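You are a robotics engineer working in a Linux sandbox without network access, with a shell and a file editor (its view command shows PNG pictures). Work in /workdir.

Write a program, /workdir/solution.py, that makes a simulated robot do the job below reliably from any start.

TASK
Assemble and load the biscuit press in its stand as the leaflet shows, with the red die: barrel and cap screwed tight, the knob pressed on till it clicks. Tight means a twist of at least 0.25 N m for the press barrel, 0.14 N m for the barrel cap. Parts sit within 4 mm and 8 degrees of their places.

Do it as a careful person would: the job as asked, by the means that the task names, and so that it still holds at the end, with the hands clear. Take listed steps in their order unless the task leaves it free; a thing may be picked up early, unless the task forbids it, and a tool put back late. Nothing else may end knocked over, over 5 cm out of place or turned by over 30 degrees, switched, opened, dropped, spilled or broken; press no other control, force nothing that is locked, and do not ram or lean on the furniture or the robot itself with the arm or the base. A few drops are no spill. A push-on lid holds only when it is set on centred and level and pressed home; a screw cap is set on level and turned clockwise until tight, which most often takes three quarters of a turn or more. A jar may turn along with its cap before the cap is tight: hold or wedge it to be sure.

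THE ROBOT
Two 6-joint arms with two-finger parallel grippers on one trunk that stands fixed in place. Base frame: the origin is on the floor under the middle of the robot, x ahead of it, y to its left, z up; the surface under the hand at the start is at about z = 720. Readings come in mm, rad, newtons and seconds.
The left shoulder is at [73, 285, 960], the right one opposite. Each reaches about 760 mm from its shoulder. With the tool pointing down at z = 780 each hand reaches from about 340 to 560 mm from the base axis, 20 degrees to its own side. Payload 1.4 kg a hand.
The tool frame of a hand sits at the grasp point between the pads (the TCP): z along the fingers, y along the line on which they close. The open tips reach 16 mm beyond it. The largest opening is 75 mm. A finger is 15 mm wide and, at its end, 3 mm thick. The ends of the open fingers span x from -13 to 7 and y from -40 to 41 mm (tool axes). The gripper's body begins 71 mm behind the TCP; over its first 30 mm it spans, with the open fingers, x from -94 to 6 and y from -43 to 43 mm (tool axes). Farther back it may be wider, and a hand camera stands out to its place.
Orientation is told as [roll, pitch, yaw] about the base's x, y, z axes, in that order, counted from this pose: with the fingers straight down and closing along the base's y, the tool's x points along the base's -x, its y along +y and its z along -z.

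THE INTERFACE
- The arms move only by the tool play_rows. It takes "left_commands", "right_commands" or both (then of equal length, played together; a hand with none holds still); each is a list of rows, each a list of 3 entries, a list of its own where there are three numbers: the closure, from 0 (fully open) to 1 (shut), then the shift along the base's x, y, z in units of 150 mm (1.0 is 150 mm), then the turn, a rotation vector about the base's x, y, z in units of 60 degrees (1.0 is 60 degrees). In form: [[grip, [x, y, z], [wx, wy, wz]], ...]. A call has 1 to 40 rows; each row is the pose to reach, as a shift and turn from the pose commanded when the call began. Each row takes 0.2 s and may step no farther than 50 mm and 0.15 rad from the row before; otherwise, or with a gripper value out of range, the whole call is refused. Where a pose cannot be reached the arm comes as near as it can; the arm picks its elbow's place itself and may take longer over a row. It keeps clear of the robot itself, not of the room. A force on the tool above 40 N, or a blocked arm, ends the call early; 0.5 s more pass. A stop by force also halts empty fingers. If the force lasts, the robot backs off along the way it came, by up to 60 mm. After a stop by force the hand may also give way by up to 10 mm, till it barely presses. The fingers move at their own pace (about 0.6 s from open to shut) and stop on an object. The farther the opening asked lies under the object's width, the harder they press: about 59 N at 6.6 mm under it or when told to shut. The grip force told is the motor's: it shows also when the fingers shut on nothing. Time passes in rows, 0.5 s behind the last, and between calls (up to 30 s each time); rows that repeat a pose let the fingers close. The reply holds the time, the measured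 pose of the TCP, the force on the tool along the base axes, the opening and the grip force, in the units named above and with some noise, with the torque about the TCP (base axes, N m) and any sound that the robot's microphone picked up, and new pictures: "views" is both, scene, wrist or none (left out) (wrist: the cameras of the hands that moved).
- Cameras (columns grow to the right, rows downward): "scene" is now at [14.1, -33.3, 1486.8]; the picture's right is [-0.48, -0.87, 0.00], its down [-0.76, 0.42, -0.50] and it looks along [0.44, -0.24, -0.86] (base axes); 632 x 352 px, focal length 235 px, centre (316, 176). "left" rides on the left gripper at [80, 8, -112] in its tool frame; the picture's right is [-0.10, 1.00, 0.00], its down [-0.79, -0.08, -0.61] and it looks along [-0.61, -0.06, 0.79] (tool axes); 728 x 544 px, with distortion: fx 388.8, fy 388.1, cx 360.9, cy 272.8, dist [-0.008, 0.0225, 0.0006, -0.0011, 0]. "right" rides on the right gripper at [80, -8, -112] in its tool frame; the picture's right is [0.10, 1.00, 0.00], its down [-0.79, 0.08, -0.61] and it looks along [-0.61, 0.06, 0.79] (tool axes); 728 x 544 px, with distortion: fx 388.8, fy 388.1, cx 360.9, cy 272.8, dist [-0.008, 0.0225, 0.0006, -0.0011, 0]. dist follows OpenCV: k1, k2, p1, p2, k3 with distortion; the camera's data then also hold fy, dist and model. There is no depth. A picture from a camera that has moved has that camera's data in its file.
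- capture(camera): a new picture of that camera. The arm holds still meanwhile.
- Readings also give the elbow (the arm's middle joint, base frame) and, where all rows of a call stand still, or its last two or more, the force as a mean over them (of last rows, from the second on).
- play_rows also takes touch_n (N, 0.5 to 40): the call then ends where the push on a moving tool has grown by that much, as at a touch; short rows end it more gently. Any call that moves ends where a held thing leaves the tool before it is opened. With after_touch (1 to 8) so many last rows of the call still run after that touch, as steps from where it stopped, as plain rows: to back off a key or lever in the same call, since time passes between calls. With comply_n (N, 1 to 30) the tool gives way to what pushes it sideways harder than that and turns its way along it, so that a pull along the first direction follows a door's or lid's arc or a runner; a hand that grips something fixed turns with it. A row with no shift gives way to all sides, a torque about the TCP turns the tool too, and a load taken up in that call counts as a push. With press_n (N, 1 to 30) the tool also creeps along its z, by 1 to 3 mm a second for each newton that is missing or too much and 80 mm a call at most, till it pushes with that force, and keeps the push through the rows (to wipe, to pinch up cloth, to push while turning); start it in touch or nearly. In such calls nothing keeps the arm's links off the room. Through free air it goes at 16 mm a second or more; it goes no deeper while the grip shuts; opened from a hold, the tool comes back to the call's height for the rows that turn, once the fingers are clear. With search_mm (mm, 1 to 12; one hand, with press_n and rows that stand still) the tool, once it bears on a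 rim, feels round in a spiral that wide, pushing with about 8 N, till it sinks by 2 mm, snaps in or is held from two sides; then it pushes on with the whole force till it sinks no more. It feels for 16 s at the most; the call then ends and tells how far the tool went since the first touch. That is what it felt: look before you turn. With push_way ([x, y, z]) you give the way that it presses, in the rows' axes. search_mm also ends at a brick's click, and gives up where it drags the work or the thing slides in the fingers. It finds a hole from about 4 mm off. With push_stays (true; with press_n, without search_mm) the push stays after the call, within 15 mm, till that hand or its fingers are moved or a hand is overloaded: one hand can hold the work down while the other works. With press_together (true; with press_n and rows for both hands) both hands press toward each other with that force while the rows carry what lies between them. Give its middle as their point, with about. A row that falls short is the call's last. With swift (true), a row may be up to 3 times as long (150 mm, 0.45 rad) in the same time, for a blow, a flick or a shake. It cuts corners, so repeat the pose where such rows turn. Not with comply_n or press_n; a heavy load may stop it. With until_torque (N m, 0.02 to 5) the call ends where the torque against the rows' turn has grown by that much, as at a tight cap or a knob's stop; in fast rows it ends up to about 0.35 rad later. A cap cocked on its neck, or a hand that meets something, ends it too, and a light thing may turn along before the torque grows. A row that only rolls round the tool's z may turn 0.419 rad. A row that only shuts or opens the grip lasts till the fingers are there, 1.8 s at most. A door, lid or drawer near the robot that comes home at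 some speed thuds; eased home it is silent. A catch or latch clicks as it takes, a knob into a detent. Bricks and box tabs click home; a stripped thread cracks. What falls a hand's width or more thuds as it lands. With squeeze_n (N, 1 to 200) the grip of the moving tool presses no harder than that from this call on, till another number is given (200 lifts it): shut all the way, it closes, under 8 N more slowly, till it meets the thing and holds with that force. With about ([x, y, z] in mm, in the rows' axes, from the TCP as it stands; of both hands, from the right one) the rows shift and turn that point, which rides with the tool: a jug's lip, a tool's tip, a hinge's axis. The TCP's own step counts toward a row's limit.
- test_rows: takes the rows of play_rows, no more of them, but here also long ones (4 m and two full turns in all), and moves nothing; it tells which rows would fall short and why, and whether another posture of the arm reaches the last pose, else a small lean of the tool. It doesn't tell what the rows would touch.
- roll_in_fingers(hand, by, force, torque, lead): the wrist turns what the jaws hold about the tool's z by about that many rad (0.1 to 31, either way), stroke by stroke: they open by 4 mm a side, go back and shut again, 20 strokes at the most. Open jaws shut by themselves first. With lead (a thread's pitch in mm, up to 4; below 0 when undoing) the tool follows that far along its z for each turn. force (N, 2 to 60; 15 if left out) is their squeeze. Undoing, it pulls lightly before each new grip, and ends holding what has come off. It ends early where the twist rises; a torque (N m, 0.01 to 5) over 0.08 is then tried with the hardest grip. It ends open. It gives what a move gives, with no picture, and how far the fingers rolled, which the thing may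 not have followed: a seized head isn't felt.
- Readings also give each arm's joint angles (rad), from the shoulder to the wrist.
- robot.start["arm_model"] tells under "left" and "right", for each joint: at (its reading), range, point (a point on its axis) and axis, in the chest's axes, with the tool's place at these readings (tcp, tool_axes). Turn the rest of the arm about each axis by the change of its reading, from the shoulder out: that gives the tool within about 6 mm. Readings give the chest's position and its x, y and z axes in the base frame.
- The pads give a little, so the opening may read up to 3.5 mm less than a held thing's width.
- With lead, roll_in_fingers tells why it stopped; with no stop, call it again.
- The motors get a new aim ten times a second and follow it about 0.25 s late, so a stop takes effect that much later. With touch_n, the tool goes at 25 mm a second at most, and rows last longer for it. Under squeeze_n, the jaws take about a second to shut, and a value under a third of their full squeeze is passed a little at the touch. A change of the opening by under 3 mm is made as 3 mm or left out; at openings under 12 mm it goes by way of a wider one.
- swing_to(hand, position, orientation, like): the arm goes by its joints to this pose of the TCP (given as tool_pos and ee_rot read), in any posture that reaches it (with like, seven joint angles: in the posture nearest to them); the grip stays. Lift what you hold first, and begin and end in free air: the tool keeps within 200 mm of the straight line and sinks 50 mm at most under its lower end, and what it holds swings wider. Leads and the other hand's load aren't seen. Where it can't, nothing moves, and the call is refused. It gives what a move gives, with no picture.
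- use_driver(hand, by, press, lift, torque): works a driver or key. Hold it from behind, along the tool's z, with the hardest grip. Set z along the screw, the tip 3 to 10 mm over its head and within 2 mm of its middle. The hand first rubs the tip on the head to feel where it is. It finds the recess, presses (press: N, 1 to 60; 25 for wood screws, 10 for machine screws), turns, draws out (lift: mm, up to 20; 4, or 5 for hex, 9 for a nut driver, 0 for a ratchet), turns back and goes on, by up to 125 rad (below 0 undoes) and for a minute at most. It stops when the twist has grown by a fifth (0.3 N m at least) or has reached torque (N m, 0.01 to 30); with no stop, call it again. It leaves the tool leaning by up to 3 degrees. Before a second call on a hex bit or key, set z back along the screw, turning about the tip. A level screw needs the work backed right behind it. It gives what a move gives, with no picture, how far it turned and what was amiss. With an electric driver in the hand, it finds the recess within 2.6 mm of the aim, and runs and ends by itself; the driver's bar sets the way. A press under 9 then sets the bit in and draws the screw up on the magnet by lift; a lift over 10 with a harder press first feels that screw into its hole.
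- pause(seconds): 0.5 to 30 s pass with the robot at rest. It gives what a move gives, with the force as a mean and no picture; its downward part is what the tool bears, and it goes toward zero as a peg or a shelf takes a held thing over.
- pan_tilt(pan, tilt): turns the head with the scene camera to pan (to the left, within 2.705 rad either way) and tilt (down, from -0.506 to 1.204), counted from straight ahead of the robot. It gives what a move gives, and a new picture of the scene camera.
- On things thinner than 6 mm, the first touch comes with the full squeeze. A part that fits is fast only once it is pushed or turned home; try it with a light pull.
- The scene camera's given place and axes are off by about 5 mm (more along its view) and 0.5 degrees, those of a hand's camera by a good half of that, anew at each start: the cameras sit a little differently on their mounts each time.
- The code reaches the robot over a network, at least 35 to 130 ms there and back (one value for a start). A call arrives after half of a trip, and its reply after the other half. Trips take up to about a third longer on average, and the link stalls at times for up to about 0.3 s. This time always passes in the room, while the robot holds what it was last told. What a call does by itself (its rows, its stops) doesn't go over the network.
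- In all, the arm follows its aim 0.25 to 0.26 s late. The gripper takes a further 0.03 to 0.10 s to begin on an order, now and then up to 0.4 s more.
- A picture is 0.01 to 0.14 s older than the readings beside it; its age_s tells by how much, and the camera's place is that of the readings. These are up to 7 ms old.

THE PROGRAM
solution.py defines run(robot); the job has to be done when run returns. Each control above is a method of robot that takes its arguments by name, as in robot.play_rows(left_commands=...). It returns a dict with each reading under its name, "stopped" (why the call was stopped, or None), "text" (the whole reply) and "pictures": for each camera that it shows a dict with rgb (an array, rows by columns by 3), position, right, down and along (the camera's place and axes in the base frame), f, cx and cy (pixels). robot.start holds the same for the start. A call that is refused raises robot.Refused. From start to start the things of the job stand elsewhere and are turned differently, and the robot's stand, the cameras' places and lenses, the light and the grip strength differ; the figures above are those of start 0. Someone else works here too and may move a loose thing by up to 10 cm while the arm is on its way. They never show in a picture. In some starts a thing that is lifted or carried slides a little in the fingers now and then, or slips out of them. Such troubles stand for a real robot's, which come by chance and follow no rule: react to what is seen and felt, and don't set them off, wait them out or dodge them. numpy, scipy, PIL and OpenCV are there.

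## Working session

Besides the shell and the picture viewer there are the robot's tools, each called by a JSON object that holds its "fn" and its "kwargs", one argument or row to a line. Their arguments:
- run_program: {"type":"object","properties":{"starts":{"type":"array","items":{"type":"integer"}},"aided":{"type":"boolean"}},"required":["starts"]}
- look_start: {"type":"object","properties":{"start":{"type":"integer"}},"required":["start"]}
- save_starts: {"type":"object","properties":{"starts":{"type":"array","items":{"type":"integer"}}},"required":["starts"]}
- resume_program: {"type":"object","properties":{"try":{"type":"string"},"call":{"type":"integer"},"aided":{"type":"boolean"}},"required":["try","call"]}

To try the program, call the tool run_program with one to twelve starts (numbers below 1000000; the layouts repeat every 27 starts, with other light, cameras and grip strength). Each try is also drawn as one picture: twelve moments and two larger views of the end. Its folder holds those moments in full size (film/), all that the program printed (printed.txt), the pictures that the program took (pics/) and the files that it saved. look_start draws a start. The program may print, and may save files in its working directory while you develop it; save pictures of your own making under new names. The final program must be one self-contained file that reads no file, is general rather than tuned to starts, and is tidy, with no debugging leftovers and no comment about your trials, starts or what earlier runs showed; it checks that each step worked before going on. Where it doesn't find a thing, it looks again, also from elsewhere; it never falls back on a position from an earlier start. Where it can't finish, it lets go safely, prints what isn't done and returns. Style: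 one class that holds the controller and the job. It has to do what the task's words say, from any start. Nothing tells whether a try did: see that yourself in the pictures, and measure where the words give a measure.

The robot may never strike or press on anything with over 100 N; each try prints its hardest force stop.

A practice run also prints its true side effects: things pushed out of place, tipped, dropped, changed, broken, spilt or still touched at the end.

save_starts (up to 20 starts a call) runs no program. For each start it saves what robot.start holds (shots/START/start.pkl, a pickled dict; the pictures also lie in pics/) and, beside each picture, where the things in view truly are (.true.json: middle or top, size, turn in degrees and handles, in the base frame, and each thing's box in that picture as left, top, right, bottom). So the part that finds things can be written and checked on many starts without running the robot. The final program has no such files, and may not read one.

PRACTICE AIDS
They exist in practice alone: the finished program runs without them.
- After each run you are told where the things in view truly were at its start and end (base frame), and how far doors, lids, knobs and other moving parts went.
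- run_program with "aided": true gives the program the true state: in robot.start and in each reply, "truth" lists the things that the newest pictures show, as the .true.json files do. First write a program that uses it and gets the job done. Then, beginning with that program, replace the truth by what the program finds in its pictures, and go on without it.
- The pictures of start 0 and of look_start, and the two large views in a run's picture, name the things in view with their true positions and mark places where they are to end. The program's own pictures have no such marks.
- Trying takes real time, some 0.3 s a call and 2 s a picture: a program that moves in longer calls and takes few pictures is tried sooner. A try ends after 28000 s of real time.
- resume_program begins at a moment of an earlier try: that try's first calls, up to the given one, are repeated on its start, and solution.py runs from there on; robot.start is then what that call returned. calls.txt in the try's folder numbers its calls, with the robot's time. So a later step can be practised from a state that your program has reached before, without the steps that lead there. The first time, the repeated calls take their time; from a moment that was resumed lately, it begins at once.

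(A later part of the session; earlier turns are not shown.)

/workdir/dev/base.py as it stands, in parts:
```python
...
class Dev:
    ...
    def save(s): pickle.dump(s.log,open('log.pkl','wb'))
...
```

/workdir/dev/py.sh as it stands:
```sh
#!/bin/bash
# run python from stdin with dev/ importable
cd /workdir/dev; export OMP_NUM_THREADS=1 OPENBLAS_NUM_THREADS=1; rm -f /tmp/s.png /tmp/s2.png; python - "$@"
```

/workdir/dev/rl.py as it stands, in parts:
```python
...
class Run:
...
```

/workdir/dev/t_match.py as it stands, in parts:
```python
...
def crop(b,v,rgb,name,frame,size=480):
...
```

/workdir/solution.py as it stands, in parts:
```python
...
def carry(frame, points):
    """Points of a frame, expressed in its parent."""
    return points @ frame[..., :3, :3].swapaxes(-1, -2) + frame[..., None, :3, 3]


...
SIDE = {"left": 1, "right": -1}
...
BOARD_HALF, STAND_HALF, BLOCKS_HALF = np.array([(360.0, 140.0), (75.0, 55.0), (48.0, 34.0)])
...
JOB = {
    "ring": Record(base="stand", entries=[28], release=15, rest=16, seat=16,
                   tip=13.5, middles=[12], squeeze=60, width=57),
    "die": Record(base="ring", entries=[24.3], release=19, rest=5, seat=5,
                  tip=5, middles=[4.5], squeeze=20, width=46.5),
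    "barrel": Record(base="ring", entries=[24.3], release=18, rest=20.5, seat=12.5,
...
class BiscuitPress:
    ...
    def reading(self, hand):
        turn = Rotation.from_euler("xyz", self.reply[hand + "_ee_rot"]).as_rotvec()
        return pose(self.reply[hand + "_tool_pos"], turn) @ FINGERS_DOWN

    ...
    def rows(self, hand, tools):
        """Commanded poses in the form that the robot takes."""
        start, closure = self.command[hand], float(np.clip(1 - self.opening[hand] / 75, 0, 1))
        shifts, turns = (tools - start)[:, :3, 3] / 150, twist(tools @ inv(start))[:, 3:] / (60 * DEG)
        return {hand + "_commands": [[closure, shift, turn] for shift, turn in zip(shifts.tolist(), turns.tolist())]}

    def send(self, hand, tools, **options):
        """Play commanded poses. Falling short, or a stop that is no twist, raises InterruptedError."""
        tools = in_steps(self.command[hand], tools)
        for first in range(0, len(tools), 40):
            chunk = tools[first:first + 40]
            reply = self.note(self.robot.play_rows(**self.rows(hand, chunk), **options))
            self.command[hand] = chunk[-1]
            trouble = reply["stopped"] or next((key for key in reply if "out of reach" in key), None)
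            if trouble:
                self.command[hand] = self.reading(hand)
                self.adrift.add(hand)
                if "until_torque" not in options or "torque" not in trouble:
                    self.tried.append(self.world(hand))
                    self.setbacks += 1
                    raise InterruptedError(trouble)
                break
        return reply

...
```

```bash
cd /workdir; cat dev/build.py; grep -n "^SURROUNDINGS" -B3 -A8 solution.py; ls dev/src; cd dev; cat > /tmp/ca.py <<'E'
from rl import *
rowsall=[]
for d in sorted(glob.glob('/workdir/runs/053_start*')+glob.glob('/workdir/runs/056_start1*')):
    try: r=Run(d)
    except Exception as ex: print(d,ex);continue
    sn=[x for x in r.snaps if x[0]=='studied']
    for i,c in enumerate(r.calls):
        if not i or c[0]!='play_rows': continue
        prev=[x for x in sn if x[1]<i]
        if not prev: continue
        st=prev[-1][3]
        for h in SIDE:
            rows=c[1].get(h+'_commands')
            held=[n for n in JOB if st['parents'].get(n)==h]
            if not rows or not held or rows[-1][0]<0.99 or len(rows)<8: continue
            p0=np.array(r.calls[i-1][2][h+'_tool_pos']);P=p0+150*np.array([x[1] for x in rows])
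            if norm(P-p0,axis=1).max()<45: continue
            L=carry(inv(st['frames']['board']),P);m=(BOARD_HALF-abs(L[:,:2])).min(1)
            print(r.start,i,held[0],len(rows),'z %.0f max %.0f end %.0f'%(L[0,2],L[:,2].max(),L[-1,2]),'margin %.0f min %.0f end %.0f'%(m[0],m.min(),m[-1]),'off rows',(m<0).sum())
            rowsall+=[(list(JOB).index(held[0]),z,mm) for z,mm in zip(L[:,2],m)]
A=np.array(rowsall)
for k,n in enumerate(JOB):
    a=A[A[:,0]==k]
    if len(a): print(n,len(a),'mean z %.0f'%a[:,1].mean(),'off %.2f'%(a[:,2]<0).mean(),'<40 %.2f'%(a[:,2]<40).mean())
E
timeout 250 ./py.sh < /tmp/ca.py; cmp ../solution.py final_061.py && echo same
```

```text
import glob,sys,os,pickle,base64,zlib
src=''.join(open(f).read() for f in sorted(glob.glob('/workdir/dev/src/[0-9]*.py')))
open('/workdir/dev/main.py','w').write(src)
args=[a for a in sys.argv[1:] if ':' not in a];res=[a for a in sys.argv[1:] if ':' in a]
if args:
    if args[0]!='final': src+='\n\n'+open('/workdir/dev/harness.py').read()+'\n'+''.join(open('/workdir/dev/'+a+'.py').read() for a in args if a!='dev')
    if res:  # RUN:START:CALL -> state at an 'advance' snapshot
        run,start,call=map(int,res[0].split(':'));d=glob.glob('/workdir/runs/%03d_start%d*'%(run,start))[0]
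        calls,snaps=pickle.load(open(d+'/log.pkl','rb'));k,n,a,st=[x for x in snaps if x[0] in('advance','mark') and x[1]==call][-1]
        src+='\nRESUME=%r\n'%base64.b64encode(zlib.compress(pickle.dumps((calls[0][2],n,a,st))));print('resume',d,n,a)
    open('/workdir/solution.py','w').write(src)
357-}
358-
359-# The counters behind and to the right of the work table, and what stands on them, in the board's frame.
360:SURROUNDINGS = model(hulls=[prism(rectangle(-900, 900, 235, 900), -300, 145),
361-                            prism(rectangle(-900, 900, 285, 900), 0, 420),
362-                            prism(rectangle(397, 900, -120, 900), 100, 145),
363-                            prism(rectangle(410, 900, -120, 900), -300, 145),
364-                            prism(rectangle(460, 900, -120, 900), 0, 220)])
365-
366-# The robot's own table and, round the z axis, the foot of an arm.
367-TRUNK = model(hulls=[prism(rectangle(-200, 165, -445, 445), 760, 866)])
368-ARM_FOOT = model(tubes=[(0, 62, -100, 52)], circles=[(62, 0)])
1_geometry.py
2_models.py
3_vision.py
4_filter.py
5_finding.py
6_motion.py
7_planning.py
8_job.py
9_run.py
124 38 barrel 40 z 48 max 106 end 106 margin 58 min 45 end 45 off rows 0
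124 63 ring 16 z 53 max 74 end 74 margin 110 min 45 end 45 off rows 0
124 197 die 15 z 46 max 88 end 84 margin 36 min 36 end 43 off rows 0
124 220 barrel 20 z 87 max 118 end 118 margin 40 min 40 end 42 off rows 0
124 350 dough 22 z 93 max 219 end 218 margin 29 min 28 end 48 off rows 0
124 360 dough 17 z 189 max 189 end 143 margin 42 min 42 end 42 off rows 0
124 376 plunger 18 z 84 max 228 end 212 margin 59 min 46 end 46 off rows 0
124 477 cap 19 z 42 max 202 end 186 margin 5 min -3 end 44 off rows 4
124 714 knob 18 z 49 max 270 end 270 margin 35 min -51 end -51 off rows 6
124 729 knob 21 z 272 max 272 end 232 margin -45 min -45 end 37 off rows 4
139 39 barrel 40 z 58 max 238 end 189 margin 34 min 32 end 132 off rows 0
139 40 barrel 10 z 170 max 170 end 89 margin 135 min 135 end 138 off rows 0
139 61 ring 11 z 61 max 87 end 86 margin 120 min 115 end 115 off rows 0
139 89 die 31 z 51 max 253 end 94 margin -9 min -18 end 112 off rows 12
139 116 barrel 18 z 89 max 128 end 127 margin 118 min 115 end 115 off rows 0
139 230 dough 23 z 99 max 225 end 224 margin 47 min 42 end 115 off rows 0
139 239 dough 17 z 194 max 194 end 146 margin 117 min 117 end 117 off rows 0
139 265 plunger 23 z 95 max 232 end 217 margin -46 min -46 end 119 off rows 11
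139 296 cap 40 z 45 max 209 end 203 margin 28 min 20 end 118 off rows 0
139 445 knob 15 z 57 max 272 end 272 margin 48 min -8 end -8 off rows 7
139 462 knob 22 z 273 max 273 end 238 margin -7 min -7 end 121 off rows 2
27 37 ring 26 z 56 max 82 end 81 margin 67 min 67 end 122 off rows 0
27 75 die 24 z 49 max 85 end 83 margin 15 min 15 end 121 off rows 0
27 101 barrel 30 z 54 max 87 end 44 margin 64 min 56 end 56 off rows 0
27 123 barrel 40 z 63 max 179 end 167 margin 66 min 66 end 111 off rows 0
27 241 dough 37 z 102 max 233 end 231 margin 72 min 72 end 118 off rows 0
27 251 dough 17 z 201 max 201 end 151 margin 121 min 121 end 121 off rows 0
27 271 plunger 26 z 89 max 231 end 219 margin 4 min 4 end 118 off rows 0
27 302 cap 26 z 46 max 226 end 195 margin -21 min -21 end 120 off rows 5
27 445 knob 20 z 55 max 269 end 269 margin 74 min -48 end -48 off rows 5
27 460 knob 20 z 272 max 272 end 239 margin -41 min -41 end 125 off rows 4
43 37 barrel 40 z 46 max 103 end 103 margin 55 min 48 end 48 off rows 0
43 71 ring 16 z 54 max 76 end 76 margin 87 min 44 end 44 off rows 0
43 113 die 15 z 48 max 89 end 85 margin 35 min 35 end 43 off rows 0
43 138 barrel 22 z 87 max 119 end 119 margin 42 min 42 end 43 off rows 0
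43 277 dough 23 z 91 max 219 end 217 margin 31 min 30 end 46 off rows 0
43 287 dough 17 z 192 max 192 end 144 margin 39 min 39 end 41 off rows 0
43 305 plunger 18 z 84 max 228 end 212 margin 58 min 46 end 46 off rows 0
43 334 cap 19 z 40 max 199 end 182 margin 6 min -2 end 47 off rows 3
43 542 knob 17 z 51 max 272 end 272 margin 67 min -51 end -51 off rows 6
43 557 knob 21 z 272 max 272 end 232 margin -45 min -45 end 40 off rows 4
66 36 barrel 40 z 53 max 218 end 75 margin 21 min 13 end 86 off rows 0
66 58 ring 27 z 60 max 86 end 85 margin 3 min 3 end 116 off rows 0
66 90 die 24 z 51 max 89 end 86 margin 100 min 100 end 115 off rows 0
66 114 barrel 19 z 89 max 130 end 129 margin 83 min 83 end 113 off rows 0
66 224 dough 18 z 100 max 236 end 228 margin 42 min 33 end 114 off rows 0
66 232 dough 17 z 197 max 197 end 150 margin 117 min 117 end 118 off rows 0
66 248 plunger 23 z 89 max 228 end 221 margin 53 min 53 end 114 off rows 0
66 276 cap 23 z 43 max 221 end 191 margin 1 min -7 end 111 off rows 8
66 412 knob 39 z 56 max 272 end 272 margin -0 min -4 end -4 off rows 5
66 427 knob 17 z 274 max 274 end 241 margin 0 min 0 end 119 off rows 0
67 45 ring 20 z 59 max 96 end 90 margin 76 min 46 end 46 off rows 0
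67 69 die 40 z 50 max 109 end 98 margin 41 min 41 end 65 off rows 0
67 97 barrel 35 z 60 max 168 end 133 margin 98 min 43 end 43 off rows 0
67 212 dough 23 z 103 max 235 end 232 margin 44 min 44 end 52 off rows 0
67 219 dough 17 z 199 max 199 end 152 margin 55 min 54 end 54 off rows 0
67 236 plunger 34 z 87 max 218 end 218 margin 51 min 51 end 52 off rows 0
67 263 cap 23 z 51 max 219 end 198 margin 17 min 10 end 47 off rows 0
67 402 knob 33 z 53 max 274 end 270 margin 31 min -73 end -73 off rows 16
67 417 knob 26 z 275 max 275 end 239 margin -72 min -72 end 58 off rows 9
70 39 barrel 40 z 49 max 109 end 109 margin 59 min 45 end 45 off rows 0
70 64 ring 16 z 52 max 74 end 74 margin 108 min 44 end 44 off rows 0
70 100 die 15 z 49 max 89 end 85 margin 34 min 34 end 47 off rows 0
70 127 barrel 27 z 86 max 120 end 120 margin 42 min 42 end 45 off rows 0
70 268 barrel 40 z 60 max 119 end 114 margin 57 min 20 end 27 off rows 0
70 269 barrel 18 z 118 max 118 end 54 margin 32 min 32 end 53 off rows 0
70 291 barrel 40 z 64 max 181 end 123 margin 38 min 38 end 40 off rows 0
70 422 dough 24 z 96 max 220 end 220 margin 35 min 34 end 45 off rows 0
70 432 dough 17 z 189 max 189 end 142 margin 41 min 41 end 42 off rows 0
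70 448 plunger 23 z 85 max 227 end 219 margin 52 min 45 end 45 off rows 0
70 534 cap 32 z 35 max 218 end 183 margin 5 min -9 end 43 off rows 8
70 728 knob 16 z 48 max 272 end 272 margin 67 min -49 end -49 off rows 6
70 742 knob 21 z 273 max 273 end 231 margin -42 min -42 end 38 off rows 4
76 37 ring 14 z 59 max 94 end 84 margin 17 min 17 end 128 off rows 0
76 93 die 11 z 53 max 93 end 90 margin -6 min -6 end 127 off rows 3
76 118 barrel 40 z 53 max 151 end 151 margin 79 min 38 end 38 off rows 0
76 119 barrel 28 z 162 max 180 end 80 margin 43 min 43 end 51 off rows 0
76 141 barrel 15 z 95 max 141 end 136 margin 48 min 48 end 123 off rows 0
76 270 dough 16 z 105 max 233 end 232 margin -12 min -12 end 125 off rows 8
76 280 dough 16 z 198 max 198 end 151 margin 126 min 126 end 126 off rows 0
76 297 plunger 21 z 85 max 213 end 212 margin -13 min -13 end 120 off rows 9
76 326 cap 21 z 50 max 222 end 198 margin 4 min -2 end 121 off rows 4
76 476 knob 40 z 55 max 262 end 69 margin 18 min 13 end 51 off rows 0
76 498 knob 30 z 60 max 272 end 271 margin 45 min 28 end 28 off rows 0
76 511 knob 21 z 275 max 275 end 245 margin 34 min 34 end 130 off rows 0
127 58 barrel 36 z 41 max 93 end 58 margin 35 min 34 end 128 off rows 0
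127 79 ring 19 z 55 max 97 end 83 margin 19 min 19 end 66 off rows 0
127 103 die 11 z 50 max 88 end 86 margin 35 min 35 end 67 off rows 0
127 129 barrel 15 z 87 max 121 end 120 margin 122 min 63 end 63 off rows 0
127 246 dough 15 z 95 max 223 end 220 margin 86 min 63 end 63 off rows 0
127 254 dough 17 z 194 max 194 end 146 margin 67 min 67 end 67 off rows 0
127 273 plunger 31 z 71 max 198 end 198 margin -13 min -20 end 62 off rows 13
127 311 cap 29 z 45 max 205 end 190 margin 121 min 65 end 65 off rows 0
127 467 knob 40 z 49 max 266 end 266 margin 18 min -85 end -85 off rows 6
127 483 knob 27 z 273 max 273 end 234 margin -132 min -132 end 75 off rows 13
151 38 barrel 40 z 49 max 107 end 107 margin 58 min 45 end 45 off rows 0
151 61 ring 16 z 54 max 75 end 75 margin 110 min 44 end 44 off rows 0
151 114 die 15 z 48 max 87 end 83 margin 34 min 34 end 44 off rows 0
151 139 barrel 26 z 87 max 122 end 122 margin 42 min 42 end 45 off rows 0
151 277 dough 23 z 93 max 220 end 219 margin 29 min 27 end 45 off rows 0
151 285 dough 18 z 192 max 192 end 143 margin 42 min 42 end 42 off rows 0
151 301 plunger 18 z 84 max 226 end 211 margin 59 min 46 end 46 off rows 0
151 330 cap 18 z 41 max 200 end 184 margin 7 min 0 end 45 off rows 0
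151 536 knob 19 z 51 max 272 end 272 margin 65 min -53 end -53 off rows 7
151 552 knob 21 z 273 max 273 end 234 margin -47 min -47 end 37 off rows 4
ring 181 mean z 80 off 0.00 <40 0.13
die 201 mean z 98 off 0.07 <40 0.20
barrel 719 mean z 116 off 0.00 <40 0.12
dough 394 mean z 185 off 0.02 <40 0.16
plunger 235 mean z 188 off 0.14 <40 0.22
cap 250 mean z 165 off 0.13 <40 0.50
knob 504 mean z 220 off 0.21 <40 0.51
same
```

```bash
cd /workdir; cmp solution.py runs/061_start164/solution.py && echo "identical to the tested program"; python -c "import solution"; awk 'length>120' solution.py | wc -l; grep -c "^class " solution.py; grep -n "^import\|^from" solution.py; grep -n -i "truth\|pickle\|[^_]open(\|imwrite\|\.save\|debug\|trial\|todo\|earlier run" solution.py; grep -n "print(" solution.py
python - <<'E'
from PIL import Image, ImageDraw
S=[152,153,155,158,159,162,163,164]
o=Image.new('RGB',(1280,4*356))
for i,s in enumerate(S):
    im=Image.open(f'runs/061_start{s}/film.png').crop((0,622,640,978));ImageDraw.Draw(im).text((5,5),str(s),fill=(0,0,255));o.paste(im,(i%2*640,i//2*356))
o.save('/tmp/ends.png')
E
```

```text
identical to the tested program
0
1
8:from contextlib import suppress
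9:from functools import cache
10:from itertools import product
11:from types import SimpleNamespace as Record
13:import cv2
14:import numpy as np
15:from numpy.linalg import inv, norm, solve
16:from scipy.spatial import ConvexHull
17:from scipy.spatial.transform import Rotation
1178:        print(f"Looking for the {name} again.")
2100:        print(f"Recovering from a stop: {trouble}.")
2184:            print(f"The press is assembled and loaded: {twists}, and the knob clicked.")
2187:            print(f"Not done: {undone} ({trouble}).")
2191:            print(f"The hands could not be taken clear ({trouble}).")
```

View /tmp/ends.png

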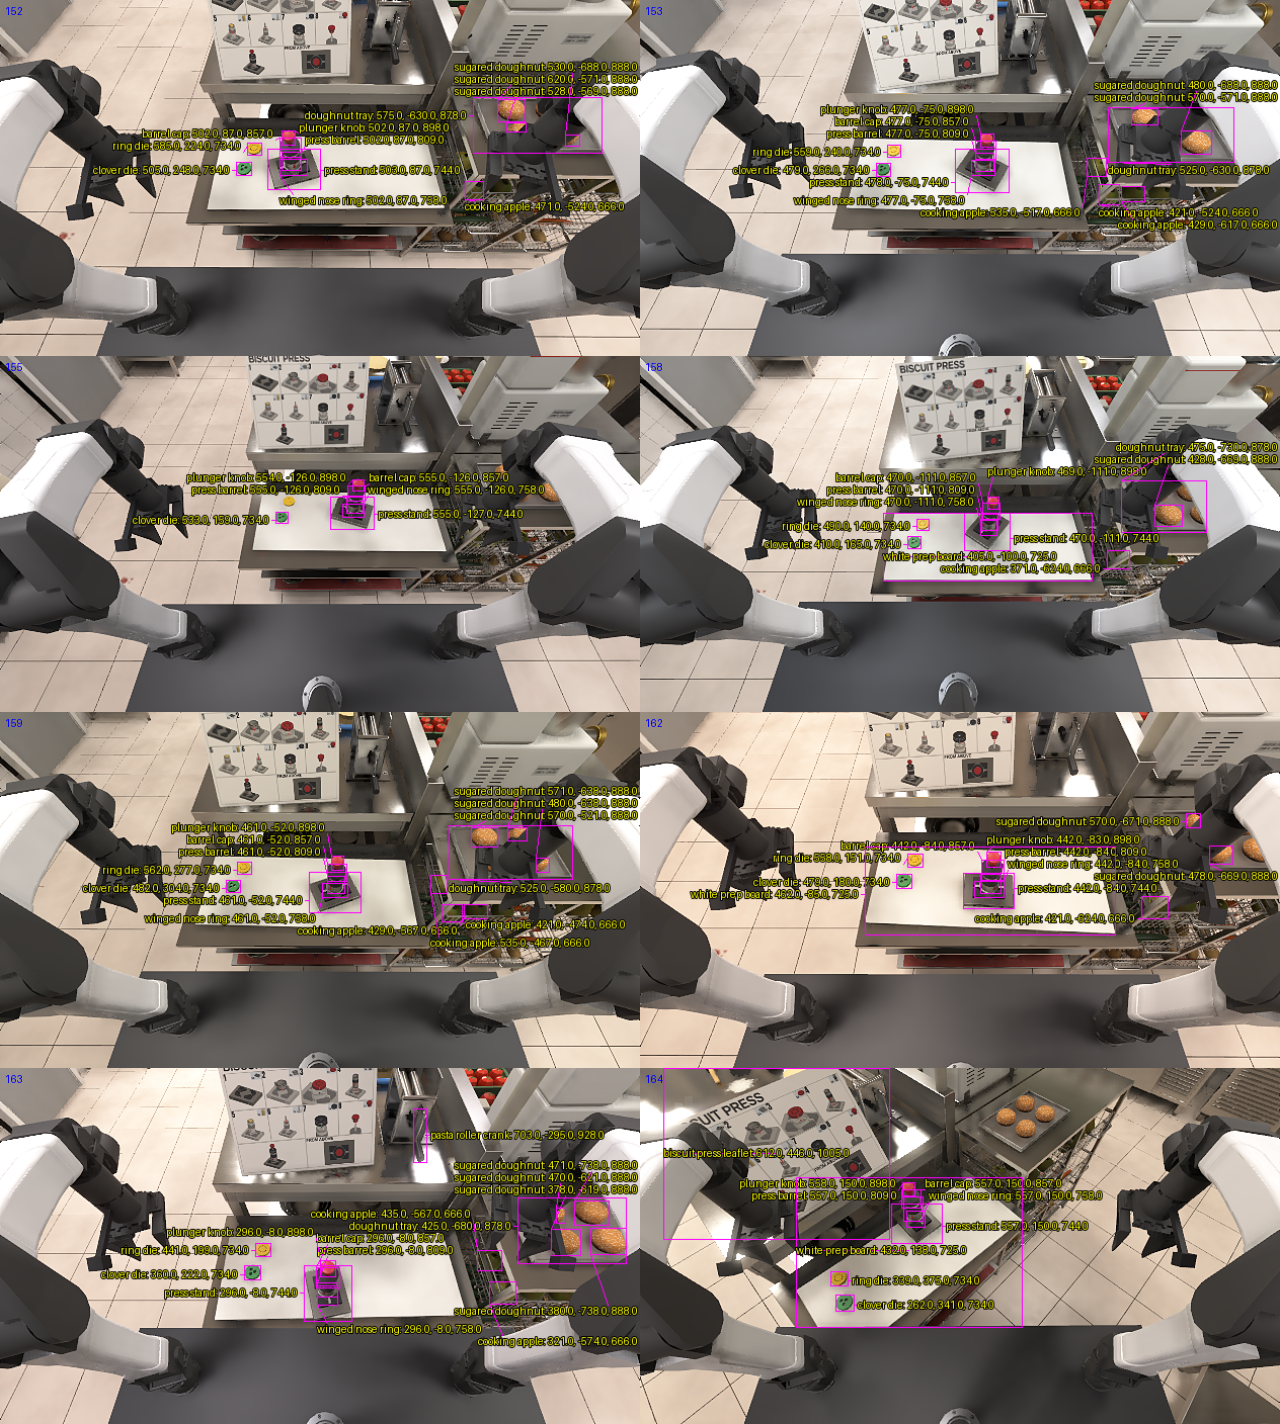

